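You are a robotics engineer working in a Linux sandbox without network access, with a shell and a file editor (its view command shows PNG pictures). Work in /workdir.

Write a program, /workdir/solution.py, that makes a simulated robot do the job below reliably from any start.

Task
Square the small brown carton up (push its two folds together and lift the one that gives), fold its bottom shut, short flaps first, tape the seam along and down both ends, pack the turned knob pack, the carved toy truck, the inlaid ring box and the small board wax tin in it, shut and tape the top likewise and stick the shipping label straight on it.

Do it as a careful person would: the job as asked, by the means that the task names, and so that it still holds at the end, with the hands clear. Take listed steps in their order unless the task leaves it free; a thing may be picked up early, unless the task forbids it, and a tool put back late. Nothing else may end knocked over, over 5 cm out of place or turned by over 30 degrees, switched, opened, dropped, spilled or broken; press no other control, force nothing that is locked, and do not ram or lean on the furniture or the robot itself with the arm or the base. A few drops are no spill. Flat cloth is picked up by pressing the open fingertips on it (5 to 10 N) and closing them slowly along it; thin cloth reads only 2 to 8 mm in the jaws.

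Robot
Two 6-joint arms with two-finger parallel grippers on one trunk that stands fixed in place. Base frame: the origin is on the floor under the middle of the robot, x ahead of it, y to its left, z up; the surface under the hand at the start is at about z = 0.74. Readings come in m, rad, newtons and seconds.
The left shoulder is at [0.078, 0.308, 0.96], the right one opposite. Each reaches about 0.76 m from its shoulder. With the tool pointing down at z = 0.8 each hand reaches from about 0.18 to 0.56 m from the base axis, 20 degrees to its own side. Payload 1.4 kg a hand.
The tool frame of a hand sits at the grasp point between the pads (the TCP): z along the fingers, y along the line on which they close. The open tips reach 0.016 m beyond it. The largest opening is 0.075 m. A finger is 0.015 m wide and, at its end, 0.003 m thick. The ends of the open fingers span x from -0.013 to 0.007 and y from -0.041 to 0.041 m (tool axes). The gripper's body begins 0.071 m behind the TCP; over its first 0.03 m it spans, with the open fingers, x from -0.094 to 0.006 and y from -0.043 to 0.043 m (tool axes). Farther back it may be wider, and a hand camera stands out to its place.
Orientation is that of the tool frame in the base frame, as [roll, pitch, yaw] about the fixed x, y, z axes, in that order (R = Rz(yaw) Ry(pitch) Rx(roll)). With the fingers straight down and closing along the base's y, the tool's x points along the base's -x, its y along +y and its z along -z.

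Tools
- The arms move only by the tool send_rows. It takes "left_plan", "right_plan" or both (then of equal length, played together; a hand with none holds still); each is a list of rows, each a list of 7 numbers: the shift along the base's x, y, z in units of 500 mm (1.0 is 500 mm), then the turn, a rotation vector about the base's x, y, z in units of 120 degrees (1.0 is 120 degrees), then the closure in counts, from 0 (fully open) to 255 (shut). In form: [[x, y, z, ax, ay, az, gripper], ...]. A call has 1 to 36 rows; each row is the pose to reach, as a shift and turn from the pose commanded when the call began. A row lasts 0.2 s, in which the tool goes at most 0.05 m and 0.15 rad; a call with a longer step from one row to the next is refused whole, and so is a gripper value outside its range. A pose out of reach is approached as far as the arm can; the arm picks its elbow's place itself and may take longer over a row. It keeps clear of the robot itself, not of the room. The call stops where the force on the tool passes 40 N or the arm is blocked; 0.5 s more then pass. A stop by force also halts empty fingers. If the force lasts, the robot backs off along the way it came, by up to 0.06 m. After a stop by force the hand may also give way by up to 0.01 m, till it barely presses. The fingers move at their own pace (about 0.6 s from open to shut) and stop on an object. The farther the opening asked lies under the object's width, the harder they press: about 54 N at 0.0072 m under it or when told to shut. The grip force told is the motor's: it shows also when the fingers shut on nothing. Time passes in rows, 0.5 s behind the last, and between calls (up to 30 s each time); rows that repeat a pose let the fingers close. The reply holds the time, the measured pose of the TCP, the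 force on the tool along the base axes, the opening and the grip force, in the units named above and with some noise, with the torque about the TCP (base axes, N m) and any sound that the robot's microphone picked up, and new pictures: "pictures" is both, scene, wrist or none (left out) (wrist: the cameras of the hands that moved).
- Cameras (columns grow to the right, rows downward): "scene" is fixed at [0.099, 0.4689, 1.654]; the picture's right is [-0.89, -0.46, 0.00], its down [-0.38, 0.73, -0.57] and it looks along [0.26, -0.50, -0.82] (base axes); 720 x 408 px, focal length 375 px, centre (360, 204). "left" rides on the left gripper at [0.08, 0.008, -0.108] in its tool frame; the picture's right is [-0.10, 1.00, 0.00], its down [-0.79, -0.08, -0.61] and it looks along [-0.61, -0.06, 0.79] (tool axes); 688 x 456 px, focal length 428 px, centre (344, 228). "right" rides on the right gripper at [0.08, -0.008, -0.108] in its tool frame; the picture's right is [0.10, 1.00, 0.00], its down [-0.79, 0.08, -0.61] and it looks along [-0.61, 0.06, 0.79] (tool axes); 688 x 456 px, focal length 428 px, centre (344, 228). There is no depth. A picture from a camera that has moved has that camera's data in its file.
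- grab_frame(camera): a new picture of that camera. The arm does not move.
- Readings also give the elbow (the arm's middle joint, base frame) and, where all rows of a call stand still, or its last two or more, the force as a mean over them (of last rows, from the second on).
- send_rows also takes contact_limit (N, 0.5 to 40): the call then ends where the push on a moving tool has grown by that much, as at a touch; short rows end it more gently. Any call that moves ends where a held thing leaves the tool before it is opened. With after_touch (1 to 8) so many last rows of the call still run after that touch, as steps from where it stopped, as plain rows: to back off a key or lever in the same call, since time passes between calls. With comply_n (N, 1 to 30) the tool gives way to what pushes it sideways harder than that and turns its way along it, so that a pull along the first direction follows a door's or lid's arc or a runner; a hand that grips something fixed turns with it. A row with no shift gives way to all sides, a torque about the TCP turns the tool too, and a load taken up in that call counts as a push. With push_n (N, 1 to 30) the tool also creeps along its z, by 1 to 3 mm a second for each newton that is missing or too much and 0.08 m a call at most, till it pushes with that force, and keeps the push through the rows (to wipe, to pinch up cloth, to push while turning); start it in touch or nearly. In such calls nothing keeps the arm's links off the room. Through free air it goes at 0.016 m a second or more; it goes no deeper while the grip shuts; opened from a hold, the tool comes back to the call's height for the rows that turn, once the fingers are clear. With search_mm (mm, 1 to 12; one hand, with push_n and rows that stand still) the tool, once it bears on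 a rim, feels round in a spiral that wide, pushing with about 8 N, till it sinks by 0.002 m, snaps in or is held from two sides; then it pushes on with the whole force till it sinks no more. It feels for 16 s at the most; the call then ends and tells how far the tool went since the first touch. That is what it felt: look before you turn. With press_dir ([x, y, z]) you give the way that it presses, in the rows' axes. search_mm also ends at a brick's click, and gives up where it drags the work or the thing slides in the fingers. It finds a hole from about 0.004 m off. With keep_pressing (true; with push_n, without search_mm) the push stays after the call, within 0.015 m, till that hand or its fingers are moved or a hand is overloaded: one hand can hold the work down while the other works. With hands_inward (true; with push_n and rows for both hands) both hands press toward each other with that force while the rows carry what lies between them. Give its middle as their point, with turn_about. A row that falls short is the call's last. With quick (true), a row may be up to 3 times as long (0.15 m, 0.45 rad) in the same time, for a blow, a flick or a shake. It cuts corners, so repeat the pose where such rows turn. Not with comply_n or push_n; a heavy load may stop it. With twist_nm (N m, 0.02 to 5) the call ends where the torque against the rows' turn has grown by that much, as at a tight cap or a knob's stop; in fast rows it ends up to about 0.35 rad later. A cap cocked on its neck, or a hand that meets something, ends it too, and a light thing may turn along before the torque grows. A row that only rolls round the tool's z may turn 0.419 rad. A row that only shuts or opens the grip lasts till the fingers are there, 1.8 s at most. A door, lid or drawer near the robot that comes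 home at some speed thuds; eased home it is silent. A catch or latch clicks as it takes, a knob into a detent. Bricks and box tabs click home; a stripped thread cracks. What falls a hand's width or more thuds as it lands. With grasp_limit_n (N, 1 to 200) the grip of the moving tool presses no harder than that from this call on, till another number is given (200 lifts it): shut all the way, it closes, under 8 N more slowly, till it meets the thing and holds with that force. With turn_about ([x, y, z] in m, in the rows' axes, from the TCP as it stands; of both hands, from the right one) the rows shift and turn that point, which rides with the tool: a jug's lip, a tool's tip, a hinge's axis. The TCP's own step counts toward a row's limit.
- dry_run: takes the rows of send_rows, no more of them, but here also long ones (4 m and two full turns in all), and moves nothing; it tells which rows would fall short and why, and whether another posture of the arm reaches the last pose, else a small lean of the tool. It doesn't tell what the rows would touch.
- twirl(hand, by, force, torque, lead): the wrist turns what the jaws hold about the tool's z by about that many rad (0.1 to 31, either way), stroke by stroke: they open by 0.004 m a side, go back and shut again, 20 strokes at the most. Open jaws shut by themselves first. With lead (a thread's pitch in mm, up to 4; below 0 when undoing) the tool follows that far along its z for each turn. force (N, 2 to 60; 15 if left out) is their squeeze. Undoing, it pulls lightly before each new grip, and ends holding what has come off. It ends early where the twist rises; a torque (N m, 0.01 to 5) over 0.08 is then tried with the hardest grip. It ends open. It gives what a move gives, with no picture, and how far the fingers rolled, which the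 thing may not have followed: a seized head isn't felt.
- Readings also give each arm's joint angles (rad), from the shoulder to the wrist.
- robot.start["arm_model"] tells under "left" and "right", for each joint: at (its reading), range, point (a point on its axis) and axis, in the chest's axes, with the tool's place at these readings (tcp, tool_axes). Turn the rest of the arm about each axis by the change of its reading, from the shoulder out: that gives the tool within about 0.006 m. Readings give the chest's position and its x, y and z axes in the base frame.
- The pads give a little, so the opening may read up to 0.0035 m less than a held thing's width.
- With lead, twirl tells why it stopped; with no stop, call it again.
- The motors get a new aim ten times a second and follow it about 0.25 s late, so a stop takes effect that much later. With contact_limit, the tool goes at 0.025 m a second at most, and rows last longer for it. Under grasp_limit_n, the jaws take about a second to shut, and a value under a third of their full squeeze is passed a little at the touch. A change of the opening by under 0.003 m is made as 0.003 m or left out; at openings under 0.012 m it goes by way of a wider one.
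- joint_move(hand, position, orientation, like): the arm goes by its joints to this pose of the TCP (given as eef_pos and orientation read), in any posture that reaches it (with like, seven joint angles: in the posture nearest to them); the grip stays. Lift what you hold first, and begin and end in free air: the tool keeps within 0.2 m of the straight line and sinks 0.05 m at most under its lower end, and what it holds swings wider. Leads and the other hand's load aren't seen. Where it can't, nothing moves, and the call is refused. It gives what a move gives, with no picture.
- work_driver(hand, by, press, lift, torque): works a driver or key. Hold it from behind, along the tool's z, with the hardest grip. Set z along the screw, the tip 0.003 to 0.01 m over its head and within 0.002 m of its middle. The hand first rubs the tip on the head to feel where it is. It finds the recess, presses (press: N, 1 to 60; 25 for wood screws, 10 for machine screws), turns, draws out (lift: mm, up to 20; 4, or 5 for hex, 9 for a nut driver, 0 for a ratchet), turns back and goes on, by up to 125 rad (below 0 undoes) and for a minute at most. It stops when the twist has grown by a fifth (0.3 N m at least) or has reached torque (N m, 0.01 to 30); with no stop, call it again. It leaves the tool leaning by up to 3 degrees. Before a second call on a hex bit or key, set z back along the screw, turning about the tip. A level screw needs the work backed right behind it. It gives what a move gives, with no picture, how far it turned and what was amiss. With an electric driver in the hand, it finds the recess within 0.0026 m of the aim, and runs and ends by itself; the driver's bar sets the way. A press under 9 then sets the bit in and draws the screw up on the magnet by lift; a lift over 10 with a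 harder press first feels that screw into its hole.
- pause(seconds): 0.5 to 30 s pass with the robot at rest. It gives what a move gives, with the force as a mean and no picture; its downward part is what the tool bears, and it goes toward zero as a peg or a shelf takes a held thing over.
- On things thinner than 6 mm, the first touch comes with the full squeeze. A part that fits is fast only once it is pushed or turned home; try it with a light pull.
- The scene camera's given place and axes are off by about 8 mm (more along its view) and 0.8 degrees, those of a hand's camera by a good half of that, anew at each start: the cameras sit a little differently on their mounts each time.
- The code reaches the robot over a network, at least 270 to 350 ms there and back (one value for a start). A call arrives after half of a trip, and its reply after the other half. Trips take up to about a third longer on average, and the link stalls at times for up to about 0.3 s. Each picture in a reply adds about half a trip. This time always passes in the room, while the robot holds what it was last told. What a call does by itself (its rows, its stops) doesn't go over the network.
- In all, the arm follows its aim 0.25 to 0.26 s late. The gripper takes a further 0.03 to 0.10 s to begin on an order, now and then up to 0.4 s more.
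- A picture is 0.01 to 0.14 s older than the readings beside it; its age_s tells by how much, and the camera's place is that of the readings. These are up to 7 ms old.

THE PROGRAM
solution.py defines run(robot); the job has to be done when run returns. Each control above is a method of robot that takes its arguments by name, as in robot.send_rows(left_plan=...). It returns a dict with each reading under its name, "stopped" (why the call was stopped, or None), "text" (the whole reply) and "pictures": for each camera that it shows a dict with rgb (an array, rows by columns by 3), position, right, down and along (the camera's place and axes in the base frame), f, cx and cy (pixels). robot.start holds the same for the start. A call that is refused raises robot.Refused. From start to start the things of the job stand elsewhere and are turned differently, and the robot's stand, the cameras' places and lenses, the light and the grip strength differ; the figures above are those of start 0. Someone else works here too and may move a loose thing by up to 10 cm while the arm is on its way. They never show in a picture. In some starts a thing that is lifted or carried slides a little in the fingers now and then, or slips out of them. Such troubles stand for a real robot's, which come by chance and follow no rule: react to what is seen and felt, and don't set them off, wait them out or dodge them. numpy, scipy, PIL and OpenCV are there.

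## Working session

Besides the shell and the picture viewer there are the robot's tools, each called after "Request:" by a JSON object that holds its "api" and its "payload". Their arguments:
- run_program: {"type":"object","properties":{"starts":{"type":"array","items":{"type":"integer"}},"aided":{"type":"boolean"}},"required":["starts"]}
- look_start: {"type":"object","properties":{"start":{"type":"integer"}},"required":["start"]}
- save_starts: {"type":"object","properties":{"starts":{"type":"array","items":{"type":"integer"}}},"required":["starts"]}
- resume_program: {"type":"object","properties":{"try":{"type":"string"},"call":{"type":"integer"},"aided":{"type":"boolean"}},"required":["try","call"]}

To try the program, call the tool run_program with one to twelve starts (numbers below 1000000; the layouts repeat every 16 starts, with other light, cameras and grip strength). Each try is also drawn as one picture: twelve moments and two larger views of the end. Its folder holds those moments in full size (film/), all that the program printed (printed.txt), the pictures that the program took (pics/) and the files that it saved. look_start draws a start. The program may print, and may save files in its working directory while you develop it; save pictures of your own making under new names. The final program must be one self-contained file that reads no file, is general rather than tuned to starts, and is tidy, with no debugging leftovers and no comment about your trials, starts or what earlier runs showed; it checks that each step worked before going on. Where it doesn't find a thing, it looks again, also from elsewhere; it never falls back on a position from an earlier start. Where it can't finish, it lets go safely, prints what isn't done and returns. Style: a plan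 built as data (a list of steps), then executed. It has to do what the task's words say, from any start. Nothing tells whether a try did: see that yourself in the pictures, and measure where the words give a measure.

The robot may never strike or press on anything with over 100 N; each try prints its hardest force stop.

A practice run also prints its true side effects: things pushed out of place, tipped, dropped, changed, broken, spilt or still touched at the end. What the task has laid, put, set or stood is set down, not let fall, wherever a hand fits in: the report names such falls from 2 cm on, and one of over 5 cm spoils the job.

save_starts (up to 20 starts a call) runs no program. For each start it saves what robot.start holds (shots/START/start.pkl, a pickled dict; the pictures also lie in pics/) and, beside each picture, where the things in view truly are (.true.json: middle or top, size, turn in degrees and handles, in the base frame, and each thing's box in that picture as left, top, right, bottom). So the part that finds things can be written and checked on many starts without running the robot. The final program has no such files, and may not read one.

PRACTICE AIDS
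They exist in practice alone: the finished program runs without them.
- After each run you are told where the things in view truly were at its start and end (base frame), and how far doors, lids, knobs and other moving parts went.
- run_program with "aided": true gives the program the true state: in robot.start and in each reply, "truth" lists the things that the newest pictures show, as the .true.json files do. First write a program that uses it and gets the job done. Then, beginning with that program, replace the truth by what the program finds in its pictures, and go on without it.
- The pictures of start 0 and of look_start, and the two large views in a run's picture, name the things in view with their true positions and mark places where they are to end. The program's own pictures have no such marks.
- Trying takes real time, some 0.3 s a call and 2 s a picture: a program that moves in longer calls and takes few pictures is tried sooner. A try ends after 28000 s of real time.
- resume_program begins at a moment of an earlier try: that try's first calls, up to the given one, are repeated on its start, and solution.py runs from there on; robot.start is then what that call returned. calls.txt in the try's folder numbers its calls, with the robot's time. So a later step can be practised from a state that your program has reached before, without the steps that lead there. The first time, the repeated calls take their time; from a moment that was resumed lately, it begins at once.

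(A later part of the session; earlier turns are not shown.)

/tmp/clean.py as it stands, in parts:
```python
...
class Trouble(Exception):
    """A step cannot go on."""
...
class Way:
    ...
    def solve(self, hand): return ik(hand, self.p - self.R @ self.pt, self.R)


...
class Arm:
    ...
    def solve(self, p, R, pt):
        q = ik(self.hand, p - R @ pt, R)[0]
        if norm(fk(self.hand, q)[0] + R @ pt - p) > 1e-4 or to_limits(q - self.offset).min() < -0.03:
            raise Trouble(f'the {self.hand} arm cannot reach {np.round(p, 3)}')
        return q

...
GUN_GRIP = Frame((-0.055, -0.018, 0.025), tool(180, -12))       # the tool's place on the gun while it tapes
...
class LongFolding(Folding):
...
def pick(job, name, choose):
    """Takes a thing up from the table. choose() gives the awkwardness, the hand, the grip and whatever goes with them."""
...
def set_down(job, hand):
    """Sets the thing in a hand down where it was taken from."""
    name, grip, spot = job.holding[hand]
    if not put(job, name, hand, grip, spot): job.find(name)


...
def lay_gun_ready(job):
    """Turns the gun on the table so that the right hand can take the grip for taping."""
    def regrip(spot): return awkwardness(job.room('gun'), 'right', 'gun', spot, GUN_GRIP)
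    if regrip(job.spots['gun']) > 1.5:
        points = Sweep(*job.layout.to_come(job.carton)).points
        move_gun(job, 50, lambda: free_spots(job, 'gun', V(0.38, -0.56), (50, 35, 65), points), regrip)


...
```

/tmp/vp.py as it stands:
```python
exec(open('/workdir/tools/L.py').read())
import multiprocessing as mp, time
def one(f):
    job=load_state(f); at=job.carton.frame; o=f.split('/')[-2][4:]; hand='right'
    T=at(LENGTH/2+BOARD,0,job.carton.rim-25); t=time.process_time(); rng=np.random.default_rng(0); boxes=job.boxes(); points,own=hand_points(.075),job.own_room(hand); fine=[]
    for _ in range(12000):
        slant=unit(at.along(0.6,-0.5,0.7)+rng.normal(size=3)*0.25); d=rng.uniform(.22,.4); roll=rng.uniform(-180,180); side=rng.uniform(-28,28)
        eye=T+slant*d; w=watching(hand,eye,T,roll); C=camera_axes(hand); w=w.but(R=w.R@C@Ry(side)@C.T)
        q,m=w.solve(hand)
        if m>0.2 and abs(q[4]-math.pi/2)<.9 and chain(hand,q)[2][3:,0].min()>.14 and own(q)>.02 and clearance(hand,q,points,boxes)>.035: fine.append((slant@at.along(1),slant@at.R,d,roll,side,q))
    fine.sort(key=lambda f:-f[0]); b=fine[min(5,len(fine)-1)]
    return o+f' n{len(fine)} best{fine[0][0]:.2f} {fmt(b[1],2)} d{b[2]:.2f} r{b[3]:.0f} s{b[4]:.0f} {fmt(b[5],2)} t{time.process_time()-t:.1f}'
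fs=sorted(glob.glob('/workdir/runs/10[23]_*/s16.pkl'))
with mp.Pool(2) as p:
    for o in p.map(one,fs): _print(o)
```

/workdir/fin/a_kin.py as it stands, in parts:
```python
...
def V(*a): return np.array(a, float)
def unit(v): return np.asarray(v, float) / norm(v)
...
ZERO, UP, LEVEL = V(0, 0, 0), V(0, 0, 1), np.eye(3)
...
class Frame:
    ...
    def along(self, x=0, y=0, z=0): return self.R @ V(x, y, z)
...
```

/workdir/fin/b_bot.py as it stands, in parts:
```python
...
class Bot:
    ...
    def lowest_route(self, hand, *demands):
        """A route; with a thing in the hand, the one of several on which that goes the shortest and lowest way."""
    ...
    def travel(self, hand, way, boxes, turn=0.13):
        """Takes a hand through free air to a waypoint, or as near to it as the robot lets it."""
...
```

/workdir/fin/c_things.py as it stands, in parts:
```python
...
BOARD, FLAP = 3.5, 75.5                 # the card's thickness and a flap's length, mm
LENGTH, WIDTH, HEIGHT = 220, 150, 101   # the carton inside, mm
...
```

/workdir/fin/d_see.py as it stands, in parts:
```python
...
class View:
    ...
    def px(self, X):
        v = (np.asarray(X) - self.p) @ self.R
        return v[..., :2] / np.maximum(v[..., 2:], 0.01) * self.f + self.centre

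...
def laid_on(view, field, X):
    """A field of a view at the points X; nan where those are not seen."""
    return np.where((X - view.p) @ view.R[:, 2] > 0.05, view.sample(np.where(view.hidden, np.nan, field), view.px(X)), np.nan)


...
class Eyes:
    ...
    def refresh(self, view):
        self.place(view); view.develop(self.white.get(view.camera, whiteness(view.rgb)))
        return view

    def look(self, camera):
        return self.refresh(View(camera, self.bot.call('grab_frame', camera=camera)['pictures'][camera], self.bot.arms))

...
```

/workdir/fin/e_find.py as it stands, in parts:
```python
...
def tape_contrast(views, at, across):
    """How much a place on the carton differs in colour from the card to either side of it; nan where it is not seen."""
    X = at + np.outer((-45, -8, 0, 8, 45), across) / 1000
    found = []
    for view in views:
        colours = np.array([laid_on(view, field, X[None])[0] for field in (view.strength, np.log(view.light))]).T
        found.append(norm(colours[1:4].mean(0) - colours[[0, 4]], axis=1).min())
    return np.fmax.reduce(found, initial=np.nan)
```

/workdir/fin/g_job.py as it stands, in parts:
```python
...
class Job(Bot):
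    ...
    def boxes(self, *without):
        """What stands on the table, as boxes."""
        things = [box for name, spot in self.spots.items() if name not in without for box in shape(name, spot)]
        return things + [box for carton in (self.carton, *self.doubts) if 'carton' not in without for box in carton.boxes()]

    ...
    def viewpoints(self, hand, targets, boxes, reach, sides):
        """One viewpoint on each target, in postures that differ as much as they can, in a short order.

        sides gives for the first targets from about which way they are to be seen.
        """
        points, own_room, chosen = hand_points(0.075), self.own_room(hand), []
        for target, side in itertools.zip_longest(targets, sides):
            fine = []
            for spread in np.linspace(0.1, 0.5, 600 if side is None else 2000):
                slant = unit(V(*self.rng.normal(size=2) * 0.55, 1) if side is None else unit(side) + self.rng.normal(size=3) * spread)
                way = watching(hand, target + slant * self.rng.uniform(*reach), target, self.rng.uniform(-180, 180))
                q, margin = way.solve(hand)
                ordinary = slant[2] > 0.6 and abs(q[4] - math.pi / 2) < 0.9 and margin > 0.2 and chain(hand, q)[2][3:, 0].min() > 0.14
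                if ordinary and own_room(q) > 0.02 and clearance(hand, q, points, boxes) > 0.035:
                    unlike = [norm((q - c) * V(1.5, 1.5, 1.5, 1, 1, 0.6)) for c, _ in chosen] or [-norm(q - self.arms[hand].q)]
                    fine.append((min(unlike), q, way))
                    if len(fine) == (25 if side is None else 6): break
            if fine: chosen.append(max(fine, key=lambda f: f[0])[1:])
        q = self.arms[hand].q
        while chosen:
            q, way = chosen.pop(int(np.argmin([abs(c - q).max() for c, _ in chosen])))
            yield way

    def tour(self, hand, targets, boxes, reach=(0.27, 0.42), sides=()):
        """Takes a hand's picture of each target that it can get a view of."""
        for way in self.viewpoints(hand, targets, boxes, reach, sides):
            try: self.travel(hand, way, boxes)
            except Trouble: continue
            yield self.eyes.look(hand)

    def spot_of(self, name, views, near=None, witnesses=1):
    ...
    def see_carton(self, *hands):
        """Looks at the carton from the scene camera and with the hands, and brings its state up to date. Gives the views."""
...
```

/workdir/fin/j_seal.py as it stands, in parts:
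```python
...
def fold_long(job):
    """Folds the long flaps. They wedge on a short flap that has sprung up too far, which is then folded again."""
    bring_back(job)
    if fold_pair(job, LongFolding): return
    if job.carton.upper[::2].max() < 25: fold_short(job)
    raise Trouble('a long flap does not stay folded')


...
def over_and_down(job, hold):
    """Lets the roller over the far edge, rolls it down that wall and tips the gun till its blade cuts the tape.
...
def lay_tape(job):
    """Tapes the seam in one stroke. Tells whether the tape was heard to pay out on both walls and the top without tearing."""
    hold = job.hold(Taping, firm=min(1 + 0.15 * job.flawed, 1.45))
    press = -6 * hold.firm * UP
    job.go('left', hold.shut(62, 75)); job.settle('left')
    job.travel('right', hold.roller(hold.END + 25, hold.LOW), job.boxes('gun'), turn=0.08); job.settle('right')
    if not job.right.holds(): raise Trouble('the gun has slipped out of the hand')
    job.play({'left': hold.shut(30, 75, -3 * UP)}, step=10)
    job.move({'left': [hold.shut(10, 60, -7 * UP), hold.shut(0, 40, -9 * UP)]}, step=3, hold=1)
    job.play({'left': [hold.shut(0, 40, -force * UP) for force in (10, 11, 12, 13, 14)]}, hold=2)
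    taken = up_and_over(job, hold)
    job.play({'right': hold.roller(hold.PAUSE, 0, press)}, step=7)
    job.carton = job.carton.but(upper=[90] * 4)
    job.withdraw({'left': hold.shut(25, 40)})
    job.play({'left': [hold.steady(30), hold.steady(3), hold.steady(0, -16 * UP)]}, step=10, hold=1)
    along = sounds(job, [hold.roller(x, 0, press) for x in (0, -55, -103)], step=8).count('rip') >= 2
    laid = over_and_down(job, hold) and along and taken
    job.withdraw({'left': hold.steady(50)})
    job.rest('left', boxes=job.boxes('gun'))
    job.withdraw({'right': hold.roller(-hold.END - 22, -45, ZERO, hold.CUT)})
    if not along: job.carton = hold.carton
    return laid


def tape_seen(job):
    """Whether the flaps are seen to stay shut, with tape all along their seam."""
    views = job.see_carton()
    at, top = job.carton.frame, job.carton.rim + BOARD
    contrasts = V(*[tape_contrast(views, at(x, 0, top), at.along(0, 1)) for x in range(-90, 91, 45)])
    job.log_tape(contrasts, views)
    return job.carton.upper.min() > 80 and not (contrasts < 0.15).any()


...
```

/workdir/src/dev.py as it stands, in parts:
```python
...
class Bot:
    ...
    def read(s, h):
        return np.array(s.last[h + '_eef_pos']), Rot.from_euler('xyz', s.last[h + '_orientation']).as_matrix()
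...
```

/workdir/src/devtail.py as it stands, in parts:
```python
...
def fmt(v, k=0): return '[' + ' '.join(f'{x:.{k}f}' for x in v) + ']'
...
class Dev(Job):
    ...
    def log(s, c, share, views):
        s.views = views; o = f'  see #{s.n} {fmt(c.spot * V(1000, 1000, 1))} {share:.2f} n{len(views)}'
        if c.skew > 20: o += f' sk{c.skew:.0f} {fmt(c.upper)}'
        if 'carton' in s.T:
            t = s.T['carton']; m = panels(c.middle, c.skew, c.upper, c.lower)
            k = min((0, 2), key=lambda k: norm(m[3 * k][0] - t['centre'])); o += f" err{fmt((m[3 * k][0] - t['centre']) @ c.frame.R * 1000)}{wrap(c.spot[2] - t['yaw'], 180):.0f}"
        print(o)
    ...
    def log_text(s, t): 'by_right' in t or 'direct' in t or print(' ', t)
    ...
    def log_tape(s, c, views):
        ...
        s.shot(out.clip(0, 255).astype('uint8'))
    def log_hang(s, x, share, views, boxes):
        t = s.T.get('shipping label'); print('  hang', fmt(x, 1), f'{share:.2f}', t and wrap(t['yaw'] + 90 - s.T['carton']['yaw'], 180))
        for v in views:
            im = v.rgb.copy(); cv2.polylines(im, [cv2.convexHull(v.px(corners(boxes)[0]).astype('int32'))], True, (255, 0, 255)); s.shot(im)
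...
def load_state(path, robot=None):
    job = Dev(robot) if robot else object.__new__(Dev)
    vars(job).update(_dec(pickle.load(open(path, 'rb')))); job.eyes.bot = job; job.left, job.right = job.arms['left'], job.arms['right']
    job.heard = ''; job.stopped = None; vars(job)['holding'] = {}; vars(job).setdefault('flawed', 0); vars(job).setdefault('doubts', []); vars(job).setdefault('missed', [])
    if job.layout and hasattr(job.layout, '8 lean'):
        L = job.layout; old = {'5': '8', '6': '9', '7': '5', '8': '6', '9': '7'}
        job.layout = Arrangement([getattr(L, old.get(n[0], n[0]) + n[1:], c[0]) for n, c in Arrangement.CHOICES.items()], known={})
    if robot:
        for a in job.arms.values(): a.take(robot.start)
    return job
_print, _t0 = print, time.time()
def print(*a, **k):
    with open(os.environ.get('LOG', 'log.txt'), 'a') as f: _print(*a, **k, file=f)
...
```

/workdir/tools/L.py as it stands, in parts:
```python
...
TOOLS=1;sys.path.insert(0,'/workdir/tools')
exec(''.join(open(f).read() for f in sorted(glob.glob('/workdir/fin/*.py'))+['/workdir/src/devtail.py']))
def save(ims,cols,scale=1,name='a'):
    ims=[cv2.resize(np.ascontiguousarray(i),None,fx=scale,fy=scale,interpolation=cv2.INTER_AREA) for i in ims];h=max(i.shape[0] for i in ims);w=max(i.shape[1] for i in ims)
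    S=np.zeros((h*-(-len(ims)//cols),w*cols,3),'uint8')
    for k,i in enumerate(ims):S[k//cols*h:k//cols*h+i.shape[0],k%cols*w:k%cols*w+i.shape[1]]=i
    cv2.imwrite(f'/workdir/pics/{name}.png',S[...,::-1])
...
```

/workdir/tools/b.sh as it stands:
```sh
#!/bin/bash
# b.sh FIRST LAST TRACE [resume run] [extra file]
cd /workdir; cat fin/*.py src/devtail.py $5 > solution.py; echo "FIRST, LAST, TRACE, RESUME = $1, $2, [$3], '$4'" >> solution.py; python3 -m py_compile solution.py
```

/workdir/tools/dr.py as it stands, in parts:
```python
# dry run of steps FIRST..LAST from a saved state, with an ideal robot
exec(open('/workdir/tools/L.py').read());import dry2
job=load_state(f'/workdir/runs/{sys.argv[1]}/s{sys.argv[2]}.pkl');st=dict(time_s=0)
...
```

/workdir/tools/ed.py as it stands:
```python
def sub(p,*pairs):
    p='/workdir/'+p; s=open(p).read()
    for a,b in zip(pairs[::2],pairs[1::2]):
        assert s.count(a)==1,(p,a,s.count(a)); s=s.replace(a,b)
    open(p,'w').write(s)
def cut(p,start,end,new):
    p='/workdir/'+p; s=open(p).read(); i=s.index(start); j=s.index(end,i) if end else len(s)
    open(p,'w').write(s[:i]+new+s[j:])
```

View /workdir/pics/a.png

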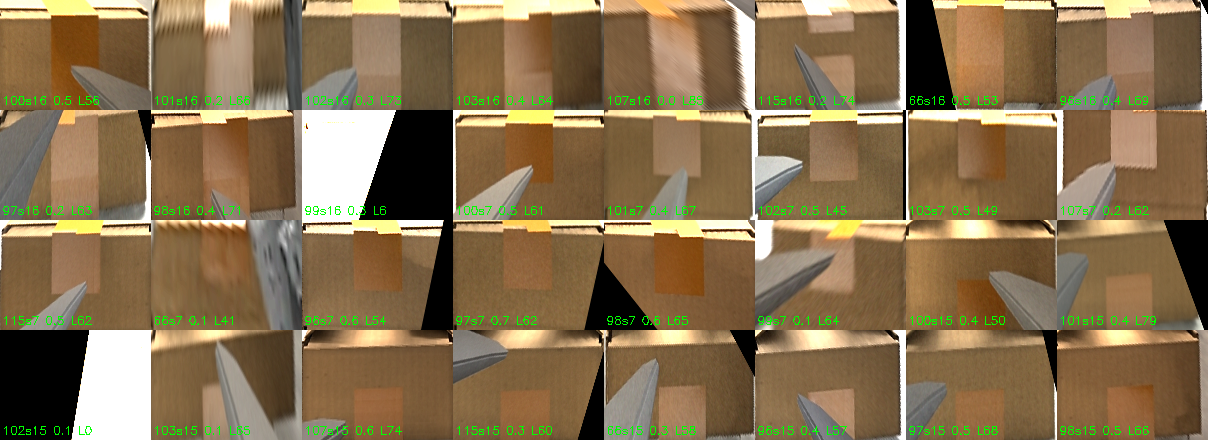

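```bash
cd /workdir && cat > /tmp/wc.py <<'E'
exec(open('/workdir/tools/L.py').read())
import multiprocessing as mp, time, warnings; warnings.simplefilter('ignore')
def edges(view, at, along, across):
    X = at + (np.arange(-8, 9)[:, None, None] * along + np.arange(-44, 45)[:, None] * across) / 1000
    colours = np.stack([laid_on(view, field, X).mean(0) for field in (view.strength, np.log(view.light))], -1)
    smooth = ndimage.uniform_filter1d(colours, 3, 0) if np.isfinite(colours).all() else colours*np.nan
    steps = norm(smooth[6:] - smooth[:-6], axis=1)
    return min(steps[:30].max(), steps[-30:].max())
def one(f):
    job=load_state(f)
    if not hasattr(job,'views'): return ''
    at=job.carton.frame; o=f.split('/')[-2][9:]+f.split('/')[-1][:-4]; top=job.carton.rim+BOARD; e=-(LENGTH/2+BOARD)
    vs=[job.eyes.refresh(v) for v in job.views]
    good=[v for v in vs if unit(v.p-at(e,0,top-25))@at.along(-1)>0.3]
    w=[edges(v,at(e,0,top-30),UP,at.along(0,1)) for v in good]; w=[x for x in w if x==x]
    return o+' '+fmt(w,2)+fmt([np.fmax.reduce([edges(v,at(x,0,top),at.along(1),at.along(0,1)) for v in vs]) for x in range(-90,91,45)],2)
from scipy import ndimage
with mp.Pool(2) as p:
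  for s in (16,7,15,6):
    fs=sorted(glob.glob(f'/workdir/runs/10[123]_*/s{s}.pkl')); R=p.map(one,fs)
    _print(s,' '.join(r.split('[')[0].strip()+':'+r.split('[')[1][:-1] for r in R if r and r.split('[')[1]!=']'))
    _print('   seam min',sorted(min(map(float,r.split('[')[2][:-1].split())) for r in R if r))
E
python3 /tmp/wc.py; grep -n "^import\|^from" fin/a_kin.py
```

```text
16 64s16:0.30 67s16:0.30 69s16:0.25 0.18 63s16:0.17 76s16:0.16 100s16:0.22 103s16:0.32 96s16:0.26 98s16:0.30
   seam min [0.01, 0.01, 0.1, 0.13, 0.26, 0.27, 0.29, 0.42, 0.49, 0.49, 0.49, 0.51, 0.51, 0.53, 0.53, 0.55, 0.56, 0.57, 0.57, 0.59, 0.59, 0.61, 0.61, 0.62, 0.62, 0.64, nan, nan]
7 60s7:0.19 0.22 67s7:0.39 69s7:0.31 70s7:0.24 77s7:0.14 100s7:0.69 103s7:0.29 115s7:0.39 96s7:0.24 97s7:0.16 98s7:0.43
   seam min [0.17, 0.19, 0.2, 0.21, 0.28, 0.32, 0.37, 0.38, 0.38, 0.39, 0.4, 0.41, 0.41, 0.43, 0.43, 0.44, 0.52, 0.55, 0.56, 0.57, 0.58, 0.59, 0.59, 0.59, 0.6, 0.61, 0.61, 0.61, 0.62, 0.62]
15 71s15:0.04 72s15:0.05 73s15:0.05 74s15:0.02 78s15:0.02 0.03 81s15:0.02 100s15:0.04 107s15:0.03 98s15:0.03 99s15:0.03
   seam min [0.01, 0.01, 0.01, 0.02, 0.02, 0.02, 0.02, 0.02, 0.03, 0.04, 0.05, 0.05, 0.07, 0.07, 0.07, 0.09, 0.1, 0.1, 0.11, 0.13, 0.15, 0.16, 0.17, 0.18, 0.19, 0.19, 0.24, 0.25, 0.3, 0.35]
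6 60s6:0.04 70s6:0.04 71s6:0.03 72s6:0.04 63s6:0.03 74s6:0.03 76s6:0.02 77s6:0.03 0.03 100s6:0.03 102s6:0.03 109s6:0.03 115s6:0.04 97s6:0.04 99s6:0.03
   seam min [0.01, 0.02, 0.02, 0.02, 0.02, 0.02, 0.02, 0.03, 0.03, 0.04, 0.04, 0.07, 0.1, 0.11, 0.14, 0.16, 0.16, 0.17, 0.17, 0.18, 0.18, 0.2, 0.2, 0.22, 0.22, 0.22, 0.23, 0.24, 0.29, 0.3, 0.32]
6:import contextlib
7:import copy
8:import itertools
9:import math
10:import re
12:import cv2
13:import numpy as np
14:from numpy.linalg import norm
15:from scipy.optimize import least_squares
16:from scipy.signal import find_peaks
17:from scipy.spatial.transform import Rotation
```

```bash
cd /workdir && sed -i '/^with mp.Pool/,$d' /tmp/wc.py && cat >> /tmp/wc.py <<'E'
def two(f):
    job=load_state(f)
    if not hasattr(job,'views'): return None
    at=job.carton.frame; top=job.carton.rim+BOARD; vs=[job.eyes.refresh(v) for v in job.views]
    a=V(*[np.fmax.reduce([edges(v,at(x,0,top),at.along(1),at.along(0,1)) for v in vs]) for x in range(-90,91,45)]); b=V(*[tape_contrast(vs,at(x,0,top),at.along(0,1)) for x in range(-90,91,45)])
    if a.min()>0.22: return None
    x,y=np.meshgrid(np.arange(-130,131,1.),np.arange(80,-81,-1.)); X=at.origin+np.stack([x,y,top+0*x],-1)@at.R.T/1000
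    v=max(vs,key=lambda v:np.isfinite(laid_on(v,v.light,X)).mean()+(v.camera!='scene')*.2); uv=v.px(X).astype('float32'); im=cv2.remap(v.rgb,uv[...,0],uv[...,1],cv2.INTER_LINEAR)
    cv2.putText(im,f.split('/',3)[-1],(2,12),0,.45,(0,255,0),1); _print(f,fmt(a,2),fmt(b,2)); return im
with mp.Pool(2) as p: save([i for i in p.map(two,sorted(glob.glob('/workdir/runs/10[123]_*/s16.pkl')+glob.glob('/workdir/runs/10[123]_*/s7.pkl'))) if i is not None],5)
E
python3 /tmp/wc.py
```

```text
/workdir/runs/101_start61/s7.pkl [0.39 0.56 0.58 0.62 nan] [0.44 0.66 0.69 0.72 0.64]
/workdir/runs/102_start74/s7.pkl [0.17 0.64 0.65 0.64 0.51] [0.38 0.66 0.67 0.69 0.68]
/workdir/runs/102_start78/s7.pkl [0.20 0.63 0.61 0.61 0.64] [0.67 0.68 0.69 0.70 0.70]
/workdir/runs/103_start107/s7.pkl [0.21 0.58 0.58 0.61 0.62] [0.26 0.66 0.67 0.68 0.65]
/workdir/runs/103_start115/s16.pkl [0.59 0.60 0.62 0.64 0.01] [0.64 0.63 0.65 0.68 0.12]
/workdir/runs/101_start67/s7.pkl [0.19 0.67 0.68 0.67 0.68] [0.67 0.67 0.71 0.71 0.71]
/workdir/runs/101_start71/s16.pkl [0.56 0.61 0.65 0.67 0.13] [0.65 0.65 0.66 0.69 0.70]
/workdir/runs/101_start72/s16.pkl [0.01 0.60 0.61 0.63 0.64] [0.09 0.69 0.69 0.70 0.71]
/workdir/runs/103_start101/s16.pkl [nan 0.56 0.55 0.59 0.54] [nan 0.66 0.68 0.70 0.67]
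/workdir/runs/103_start66/s16.pkl [0.58 0.62 0.63 0.64 0.10] [0.59 0.62 0.64 0.67 0.66]
/workdir/runs/103_start97/s16.pkl [nan 0.60 0.64 0.52 0.40] [0.70 0.70 0.71 0.72 0.61]
```

View /workdir/pics/a.png

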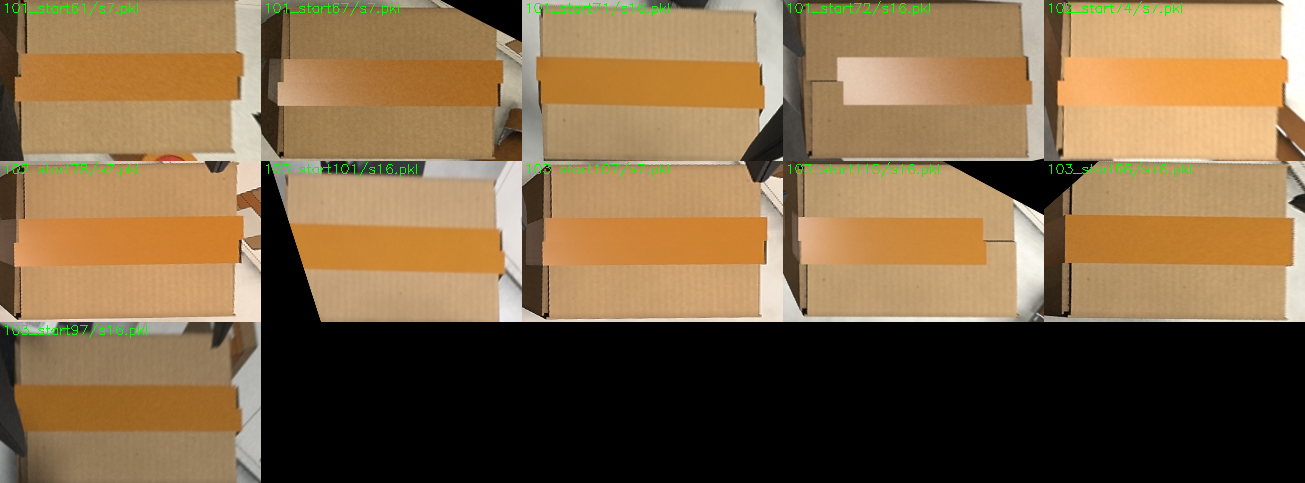

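```bash
cd /workdir && sed -i 's/side=rng.uniform(-28,28)/side=0/; s/at.along(0.6,-0.5,0.7)/at.along(0.6,-0.6,0.5)/; s/range(12000)/range(3000)/; s/fine\[min(5,len(fine)-1)\]/fine[min(2,len(fine)-1)]/' /tmp/vp.py && python3 /tmp/vp.py; grep -n "def travel" -A42 fin/b_bot.py; sed -n 22,33p fin/g_job.py; grep -n "def set_down" -A22 fin/h_carry.py
```

```text
start63 n94 best0.64 [0.61 -0.51 0.61] d0.25 r-112 s0 [0.04 0.62 1.30 1.16 1.07 -1.80] t0.6
start74 n63 best0.58 [0.52 -0.71 0.48] d0.26 r-94 s0 [-0.09 0.65 1.28 1.22 0.94 -1.59] t0.6
start76 n78 best0.61 [0.56 -0.78 0.28] d0.28 r-90 s0 [-0.28 0.77 1.22 1.32 0.73 -1.75] t0.6
start77 n45 best0.49 [0.45 -0.66 0.60] d0.29 r-98 s0 [-0.24 0.60 1.22 1.33 1.06 -1.78] t0.6
start78 n106 best0.68 [0.63 -0.71 0.31] d0.24 r-90 s0 [-0.21 0.67 1.41 1.19 0.75 -1.68] t0.6
start88 n84 best0.64 [0.58 -0.60 0.55] d0.27 r-106 s0 [-0.07 0.62 1.27 1.21 1.00 -1.78] t0.6
start91 n59 best0.53 [0.50 -0.68 0.53] d0.27 r-101 s0 [-0.21 0.52 1.43 1.16 0.98 -1.78] t0.6
start100 n93 best0.64 [0.61 -0.50 0.61] d0.25 r-112 s0 [0.01 0.62 1.29 1.15 1.07 -1.80] t0.6
start101 n68 best0.58 [0.53 -0.78 0.33] d0.29 r-90 s0 [-0.28 0.73 1.24 1.32 0.78 -1.71] t0.6
start102 n34 best0.48 [0.40 -0.77 0.49] d0.29 r-94 s0 [-0.26 0.65 1.23 1.29 0.94 -1.72] t0.6
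start103 n56 best0.53 [0.49 -0.69 0.54] d0.27 r-101 s0 [-0.10 0.54 1.40 1.15 0.99 -1.68] t0.6
start107 n48 best0.49 [0.46 -0.57 0.68] d0.25 r-112 s0 [-0.05 0.48 1.46 1.08 1.15 -1.84] t0.6
start115 n61 best0.54 [0.52 -0.68 0.52] d0.27 r-90 s0 [-0.25 0.59 1.35 1.31 0.99 -1.70] t0.6
start66 n61 best0.53 [0.51 -0.68 0.52] d0.27 r-90 s0 [-0.13 0.72 1.12 1.33 0.98 -1.57] t0.6
start96 n62 best0.58 [0.52 -0.71 0.48] d0.26 r-94 s0 [-0.11 0.64 1.30 1.21 0.94 -1.61] t0.6
start97 n62 best0.54 [0.52 -0.68 0.52] d0.27 r-90 s0 [-0.25 0.65 1.25 1.33 0.98 -1.69] t0.6
start98 n63 best0.58 [0.52 -0.70 0.48] d0.26 r-94 s0 [-0.13 0.65 1.28 1.21 0.93 -1.61] t0.6
start99 n86 best0.63 [0.54 -0.57 0.62] d0.26 r-102 s0 [-0.20 0.38 1.60 1.11 1.08 -1.79] t0.6
254:    def travel(self, hand, way, boxes, turn=0.13):
255-        """Takes a hand through free air to a waypoint, or as near to it as the robot lets it."""
256-        arm = self.arms[hand]; gap = arm.opening if way.gap is None else way.gap
257-        options = {} if arm.load else {'grasp_limit_n': FULL_SQUEEZE}
258-        for wanted in (0.025, 0.04, 0.055):
259-            path = self.lowest_route(hand, arm.solve(way.p, way.R, way.pt), gap, boxes, wanted)
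260-            if self.move({hand: [joint_way(hand, q, gap) for q in path]}, step=45, turn=turn, hold=1, **options): return self.realign()
261-            if self.stopped: break
262-            if norm(arm.pose(way.pt)[0] - way.p) < 0.015: return
263-        raise Trouble(f'the {hand} hand was stopped on its way')
    """The robot, its cameras and what it knows of the table."""

    def __init__(self, robot):
        super().__init__(robot)
        self.carton, self.spots = None, {}      # spots: x, y and yaw of each thing that stands on the table
        self.doubts = []                        # other states that the carton may be in, until it has been seen
        self.layout, self.gun_home = None, None
        self.missed = []                        # the hands and waypoints of grasps that came to nothing
        self.holding = {}                       # by hand: the thing in it, the grip, and the spot to set it down at
        self.flawed = 0                         # how many strips of tape have not lain as they should

116:def set_down(job, hand):
117-    """Sets the thing in a hand down where it belongs for now."""
118-    name, grip, spot = job.holding[hand]
119-    if not put(job, name, hand, grip, spot): find(job, name)
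120-
121-
122-def carry(job, name, choose):
123-    """Moves a thing. choose() gives the awkwardness, the hand, the grip and the spot to take it to."""
124-    for _ in range(4):
125-        if put(job, name, *pick(job, name, choose)): return
126-        find(job, name)
127-    raise Trouble(f'the {name} keeps slipping')
128-
129-
130-def nudge_gun(job, lies, **stroke):
131-    """Shifts the gun, whose frame is lies, along the table with the fingertips."""
132-    hold = Nudging.suited(job.room('gun'), **stroke)
133-    job.log_hold(hold)
134-    if hold.left_over > HOPELESS: raise Trouble('the gun is out of reach')
135-    job.go('right', hold.tips(0, hold.gap).back(40, 30), job.boxes('gun') + gun_boxes(lies)); job.settle('right')
136-    job.move({'right': [hold.tips(0, hold.gap).back(30), hold.tips(0, hold.gap)]}, step=8, hold=1)
137-    job.move({'right': hold.tips(0, 0)}, hold=5, grasp_limit_n=GENTLE_SQUEEZE)
138-    job.move({'right': hold.tips(1, 0)}, step=5, hold=1)
```

```bash
cd /workdir && cp -r fin bak/fin_2330 && python3 - <<'E'
exec(open('tools/ed.py').read())
sub('fin/g_job.py', """        for target, side in itertools.zip_longest(targets, sides):
            fine = []
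""", """        for target, side in itertools.zip_longest(targets, sides):
            fine, lowest = [], 0.6 if side is None else 0.81 * unit(side)[2]
""", "ordinary = slant[2] > 0.6 and", "ordinary = slant[2] > lowest and",
"""        self.flawed = 0                         # how many strips of tape have not lain as they should
""", """        self.flawed, self.strips = 0, 0         # strips of tape: how many have not lain as they should, how many lie on this end
""")
sub('fin/e_find.py', """    return np.fmax.reduce(found, initial=np.nan)
""", """    return np.fmax.reduce(found, initial=np.nan)


def tape_edges(view, at, across):
    \"\"\"How sharply the colour changes to both sides of a place on a wall, as at the edges of tape; nan where it is not seen.\"\"\"
    X = at + (np.arange(-8, 9)[:, None, None] * UP + np.arange(-50, 51)[:, None] * across) / 1000
    colours = np.array([np.convolve(laid_on(view, field, X).mean(0), np.ones(3) / 3, 'valid') for field in (view.strength, np.log(view.light))])
    steps = norm(colours[:, 6:] - colours[:, :-6], axis=0)
    return np.min([steps[:38].max(), steps[-38:].max()])
""")
s=open('fin/j_seal.py').read()
s=s[:s.index('def tape_seen(job):')]+'''def seam_taped(job):
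    """Whether the flaps are seen to stay shut, with tape all along their seam."""
    views = job.see_carton()
    at, top = job.carton.frame, job.carton.rim + BOARD
    contrasts = V(*[tape_contrast(views, at(x, 0, top), at.along(0, 1)) for x in range(-90, 91, 45)])
    job.log_tape(contrasts, views)
    return job.carton.upper.min() > 80 and not (contrasts < 0.15).any()


def wall_taped(job, hand, side):
    """Whether a hand that looks at an end wall from a side sees tape run down it; None where it gets no view."""
    at, taped = job.carton.frame, None
    target = at(np.sign(side[0]) * (LENGTH / 2 + BOARD), 0, job.carton.rim - 28)
    for _ in range(3):
        for view in job.tour(hand, [target], job.boxes(), (0.23, 0.32), [at.along(*side)]):
            edges = tape_edges(view, target, at.along(0, 1))
            job.log_wall(view, side, edges)
            if edges > 0.08: return True
            if np.isfinite(edges): taped = False
    return taped


def tape(job):
    """Lays a strip and checks it by ear and eye. Where several strips lie on one another, their looks alone decide."""
    if job.carton.upper[::2].min() < 0.7 * LongFolding.REST: fold_long(job)
    lay_gun_ready(job)
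    pick(job, 'gun', lambda: (0, 'right', GUN_GRIP))
    heard = lay_tape(job)
    job.strips += 1
    set_down(job, 'right')
    seen = [seam_taped(job), wall_taped(job, 'left', (-1, 0, 0.9)), wall_taped(job, 'right', (0.8, -1, 0.75))]
    if not (heard and False not in seen or job.strips > 2 and all(seen)):
        job.flawed += 1
        raise Trouble('the tape does not lie as it should')
    job.strips = 0
'''
s=s.replace("""    laid = over_and_down(job, hold) and along and taken
""","""    laid = over_and_down(job, hold) and along and taken
    job.log_text(f'heard taken{taken} along{along} laid{laid}')
""")
open('fin/j_seal.py','w').write(s)
sub('src/devtail.py', "    def log_hang(", """    def log_wall(s, v, side, edges):
        at = s.carton.frame; e = np.sign(side[0]); top = s.carton.rim + BOARD; f = unit(v.p - at(e * 113, 0, top - 28)) @ at.along(e)
        print(f'  wall{e:+.0f} #{s.n} facing{f:.2f} edges{edges:.2f}')
        y, d = np.meshgrid(np.arange(86, -86, -.5), np.arange(-14, 100, .5)); X = at.origin + np.stack([e * (LENGTH / 2 + BOARD) + 0 * y, y, top - d], -1) @ at.R.T / 1000
        uv = v.px(X).astype('float32'); im = cv2.remap(v.rgb, uv[..., 0], uv[..., 1], cv2.INTER_LINEAR).astype(float); im = (im * 130 / max(np.median(im.max(2)), 5)).clip(0, 255).astype('uint8')
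        for k in range(28, 228, 40): im[k, :12] = 255
        cv2.putText(im, f'{e:+.0f} {edges:.2f}', (2, 220), 0, .9, (0, 255, 0), 2); cv2.imwrite(f'wall_{s.n:04d}.png', im[..., ::-1])
    def log_hang(""", "vars(job).setdefault('flawed', 0);", "vars(job).setdefault('flawed', 0); vars(job).setdefault('strips', 0);")
E
cat tools/clean.py | head -40
cat > /tmp/vp.py <<'E'
exec(open('/workdir/tools/L.py').read())
import multiprocessing as mp, time
def one(f):
    job=load_state(f); at=job.carton.frame; o=f.split('/')[-2][9:]
    for hand,side in (('right',(0.8,-1,0.75)),('left',(-1,0,.9))):
        s=np.sign(side[0]); T=at(s*(LENGTH/2+BOARD),0,job.carton.rim-28); o+=' |'
        for _ in range(3):
            ws=list(job.viewpoints(hand,[T],job.boxes(),(0.23,0.32),[at.along(*side)]))
            for w in ws:
                q=w.solve(hand)[0]
                try: job.lowest_route(hand,q,75,job.boxes(),0.025); r=''
                except Exception as e: r='!'+type(e).__name__
                o+=f' {unit(w.p-T)@at.along(s):.2f}{r}'
            if not ws: o+=' --'
    return o
for s in (16,7):
  with mp.Pool(2) as p:
    for o in p.map(one,sorted(glob.glob(f'/workdir/runs/10[23]_*/s{s}.pkl'))): _print(s,o)
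E
time python3 /tmp/vp.py
```

```text
# builds the final solution.py from fin/: drops the dev hooks and puts each statement on its own line
import ast, glob, re, sys
src = ''.join(open(f).read() for f in sorted(glob.glob('/workdir/fin/*.py')))
lines = [l for l in src.split('\n') if not re.match(r'\s*((job|self)\.log\w*\(|trace, job\.trace =|job\.trace =)', l)]
src = '\n'.join(lines)
while True:
    lines = src.split('\n'); edits = {}
    for node in ast.walk(ast.parse(src)):
        for field in ('body', 'orelse'):
            body = getattr(node, field, None)
            if not isinstance(body, list) or not body: continue
            first = body[0]; head = lines[first.lineno - 1].encode()[:first.col_offset].decode()
            for a, b in zip(body, body[1:]):
                if a.end_lineno != b.lineno: continue
                if head.strip():
                    l = lines[first.lineno - 1]; pad = ' ' * (len(l) - len(l.lstrip()) + 4)
                    edits.setdefault(first.lineno, head.rstrip() + '\n' + pad + l[len(head):])
                else:
                    l = lines[b.lineno - 1]
                    edits.setdefault(b.lineno, l[:a.end_col_offset] + '\n' + head + l[b.col_offset:])
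                break
    if not edits: break
    src = '\n'.join(edits.get(k + 1, l) for k, l in enumerate(lines))
src = re.sub(r'\n+(# -{20,} .*)\n+', r'\n\n\n\1\n\n', src)
import io, tokenize
before = ast.dump(ast.parse(src))
def wrapped(src):
    lines = src.split('\n'); stack = []; best = {}
    for node in ast.walk(ast.parse(src)):
        body = getattr(node, 'body', None)
        if isinstance(body, list) and body and not isinstance(node, ast.Module) and body[0].lineno == node.lineno and len(lines[node.lineno - 1]) > 140 and body[0].end_lineno == node.lineno:
            l = lines[node.lineno - 1]; k = body[0].col_offset
            lines[node.lineno - 1] = l[:k].rstrip() + '\n' + ' ' * (node.col_offset + 4) + l[k:]
            return '\n'.join(lines)
    toks = list(tokenize.generate_tokens(io.StringIO(src).readline))
    for t, nxt in zip(toks, toks[1:]):
        if t.type == tokenize.OP and t.string in '([{': stack.append(t.end[1])
        elif t.type == tokenize.OP and t.string in ')]}': stack.pop()
        row, col = nxt.start
        if stack and t.end[0] == row and len(lines[row - 1]) > 140 and (t.string == ',' or nxt.string == 'for') and nxt.type != tokenize.NL and stack[-1] + 20 < col < 138 and stack[-1] + len(lines[row - 1]) - col <= 140:
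16 63 | 0.43 0.43 0.39 | 0.70 0.63 0.70
16 74 | 0.39 0.47 0.55 | 0.64 0.67 0.76
16 76 | 0.33 0.42 0.25 | 0.81 0.78 0.65
16 77 | 0.31 0.34 0.29 | 0.79 0.78 0.79
16 78 | 0.42 0.32 0.52 | 0.72 0.68 0.70
16 88 | 0.42 0.40 0.29 | 0.80 0.69 0.67
16 91 | 0.39 0.33 0.32 | 0.65 0.51 0.73
16 100 | 0.42 0.47 0.45 | 0.83 0.66 0.79
16 101 | 0.44 0.49 0.26 | 0.66 0.72 0.69
16 102 | 0.31 0.20 0.28 | 0.72 0.73 0.72
16 103 | 0.35 0.37 0.38 | 0.70 0.68 0.74
16 107 | 0.32 0.33 0.13 | 0.74 0.69 0.71
16 115 | 0.40 0.36 0.34 | 0.72 0.80 0.83
16 66 | 0.46 0.42 0.46 | 0.72 0.68 0.74
16 96 | 0.33 0.43 0.28 | 0.73 0.70 0.80
16 97 | 0.38 0.38 0.32 | 0.75 0.58 0.72
16 98 | 0.44 0.29 0.33 | 0.70 0.78 0.63
16 99 | 0.39 0.41 0.34 | 0.74 0.84 0.80
7 63 | 0.31 0.41 0.41 | 0.69 0.75 0.75
7 73 | 0.42 0.35 0.21 | 0.69 0.74 0.66
7 74 | 0.31 0.30 0.36 | 0.67 0.69 0.63
7 76 | 0.36 0.24 0.46 | 0.76 0.68 0.72
7 77 | 0.21 0.34 0.32 | 0.69 0.71 0.77
7 78 | 0.40 0.31 0.32 | 0.66 0.69 0.71
7 81 | 0.32 0.36 0.28 | 0.74 0.77 0.73
7 88 | 0.36 0.36 0.50 | 0.72 0.73 0.71
7 91 | 0.18 0.25 0.38 | 0.71 0.71 0.71
7 100 | 0.38 0.46 0.41 | 0.71 0.75 0.71
7 101 | 0.41 0.13 0.45 | 0.68 0.72 0.75
7 102 | 0.18 0.28 0.39 | 0.68 0.78 0.71
7 103 | 0.39 0.51 0.46 | 0.78 0.75 0.68
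7 107 | 0.20 0.20 0.35 | 0.57 0.70 0.64
7 115 | 0.27 0.51 0.32 | 0.78 0.71 0.59
7 66 | 0.31 0.26 0.27 | 0.70 0.66 0.73
7 96 | 0.39 0.41 0.35 | 0.54 0.72 0.80
7 97 | 0.34 0.30 0.31 | 0.64 0.68 0.73
7 98 | 0.20 0.46 0.37 | 0.73 0.74 0.69
7 99 | 0.37 0.26 0.46 | 0.67 0.73 0.61
real	0m6.620s
user	0m12.325s
sys	0m0.159s
```

```bash
cd /workdir && python3 - <<'E'
exec(open('tools/ed.py').read())
sub('fin/g_job.py', '''    def tour(self, hand, targets, boxes, reach=(0.27, 0.42), sides=()):
        """Takes a hand's picture of each target that it can get a view of."""
        for way in self.viewpoints(hand, targets, boxes, reach, sides):
            try: self.travel(hand, way, boxes)
            except Trouble: continue
            yield self.eyes.look(hand)
''', '''    def visit(self, hand, ways, boxes):
        """Takes a hand's picture from each viewpoint that it can get to."""
        for way in ways:
            try: self.travel(hand, way, boxes)
            except Trouble: continue
            yield self.eyes.look(hand)

    def tour(self, hand, targets, boxes, reach=(0.27, 0.42), sides=()):
        """Takes a hand's picture of each target that it can get a view of."""
        return self.visit(hand, self.viewpoints(hand, targets, boxes, reach, sides), boxes)
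''')
cut('fin/j_seal.py', 'def wall_taped(', 'def tape(job):', '''def wall_taped(job, hand, side):
    """Whether a hand that looks at an end wall from about a side sees tape run down it; None where it gets no view."""
    at, end, boxes, taped = job.carton.frame, np.sign(side[0]), job.boxes(), None
    target = at(end * (LENGTH / 2 + BOARD), 0, job.carton.rim - 28)
    ways = [way for _ in range(8) for way in job.viewpoints(hand, [target], boxes, (0.23, 0.32), [at.along(*side)])]
    for view in job.visit(hand, sorted(ways, key=lambda way: unit(target - way.p) @ at.along(end))[:3], boxes):
        edges = tape_edges(view, target, at.along(0, 1))
        job.log_wall(view, side, edges)
        if edges > 0.08: return True
        if np.isfinite(edges): taped = False
    return taped


''')
E
sed -n '/^def wall_taped/,$p' fin/j_seal.py; cat > /tmp/vp.py <<'E'
exec(open('/workdir/tools/L.py').read())
import multiprocessing as mp, time
def one(f):
    job=load_state(f); at=job.carton.frame; o=f.split('/')[-2][9:]; t=time.process_time()
    def visit(hand,ways,boxes):
        nonlocal o
        o+=' |'
        for w in ways:
            e=1 if hand=='right' else -1; T=at(e*113,0,job.carton.rim-28); o+=f' {unit(w.p-T)@at.along(e):.2f}'
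        return []
    job.visit=visit
    wall_taped(job, 'left', (-1, 0, 0.9)), wall_taped(job, 'right', (0.8, -1, 0.75))
    return o+f' t{time.process_time()-t:.1f}'
for s in (16,7):
  with mp.Pool(2) as p:
    for o in p.map(one,sorted(glob.glob(f'/workdir/runs/103_*/s{s}.pkl'))): _print(s,o)
job=load_state('/workdir/runs/103_start96/s7.pkl'); at=job.carton.frame
_print([tape_edges(job.eyes.refresh(v),at(-LENGTH/2-BOARD,0,job.carton.rim-28),at.along(0,1)) for v in job.views])
E
time python3 /tmp/vp.py; sed -n '/    def move/,/^    def [a-z]*(/p' fin/b_bot.py | head -5
```

```text
def wall_taped(job, hand, side):
    """Whether a hand that looks at an end wall from about a side sees tape run down it; None where it gets no view."""
    at, end, boxes, taped = job.carton.frame, np.sign(side[0]), job.boxes(), None
    target = at(end * (LENGTH / 2 + BOARD), 0, job.carton.rim - 28)
    ways = [way for _ in range(8) for way in job.viewpoints(hand, [target], boxes, (0.23, 0.32), [at.along(*side)])]
    for view in job.visit(hand, sorted(ways, key=lambda way: unit(target - way.p) @ at.along(end))[:3], boxes):
        edges = tape_edges(view, target, at.along(0, 1))
        job.log_wall(view, side, edges)
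        if edges > 0.08: return True
        if np.isfinite(edges): taped = False
    return taped


def tape(job):
    """Lays a strip and checks it by ear and eye. Where several strips lie on one another, their looks alone decide."""
    if job.carton.upper[::2].min() < 0.7 * LongFolding.REST: fold_long(job)
    lay_gun_ready(job)
    pick(job, 'gun', lambda: (0, 'right', GUN_GRIP))
    heard = lay_tape(job)
    job.strips += 1
    set_down(job, 'right')
    seen = [seam_taped(job), wall_taped(job, 'left', (-1, 0, 0.9)), wall_taped(job, 'right', (0.8, -1, 0.75))]
    if not (heard and False not in seen or job.strips > 2 and all(seen)):
        job.flawed += 1
        raise Trouble('the tape does not lie as it should')
    job.strips = 0
16 100 | 0.81 0.80 0.80 | 0.52 0.49 0.48 t0.2
16 101 | 0.74 0.73 0.71 | 0.46 0.42 0.40 t0.2
16 102 | 0.76 0.76 0.72 | 0.32 0.30 0.29 t0.5
16 103 | 0.76 0.75 0.74 | 0.46 0.46 0.42 t0.2
16 107 | 0.74 0.73 0.70 | 0.49 0.36 0.33 t0.5
16 115 | 0.81 0.81 0.80 | 0.37 0.35 0.33 t0.4
16 66 | 0.75 0.73 0.73 | 0.50 0.47 0.47 t0.2
16 96 | 0.76 0.75 0.75 | 0.48 0.45 0.45 t0.3
16 97 | 0.75 0.73 0.73 | 0.37 0.37 0.35 t0.3
16 98 | 0.80 0.80 0.78 | 0.48 0.44 0.42 t0.2
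16 99 | 0.83 0.81 0.81 | 0.49 0.46 0.44 t0.2
7 100 | 0.82 0.75 0.71 | 0.49 0.44 0.44 t0.2
7 101 | 0.79 0.79 0.75 | 0.52 0.50 0.47 t0.3
7 102 | 0.78 0.78 0.72 | 0.39 0.39 0.38 t0.4
7 103 | 0.78 0.77 0.77 | 0.52 0.46 0.45 t0.3
7 107 | 0.80 0.80 0.75 | 0.38 0.30 0.30 t0.5
7 115 | 0.80 0.79 0.77 | 0.48 0.43 0.42 t0.2
7 66 | 0.75 0.67 0.64 | 0.53 0.34 0.34 t0.6
7 96 | 0.82 0.81 0.78 | 0.47 0.47 0.47 t0.3
7 97 | 0.75 0.75 0.73 | 0.36 0.34 0.32 t0.5
7 98 | 0.84 0.78 0.73 | 0.53 0.47 0.40 t0.3
7 99 | 0.81 0.79 0.72 | 0.47 0.46 0.40 t0.3
[np.float64(0.2317606849854194), np.float64(nan), np.float64(nan), np.float64(0.196410473453968), np.float64(nan)]
    def move(self, ways, step=30, turn=0.12, hold=0, **options):
        """Plays each hand's waypoints together, in rows of step mm. False where the robot stopped them."""
        ways = {self.arms[h]: w if isinstance(w, list) else [w] for h, w in ways.items()}
        rows, before = {a: [] for a in ways}, {a: dict(vars(a)) for a in ways}
        try:
real	0m4.720s
user	0m8.073s
sys	0m0.156s
```

```bash
cd /workdir && bash tools/b.sh 0 20 "6,15" && echo built
```

```text
built
```

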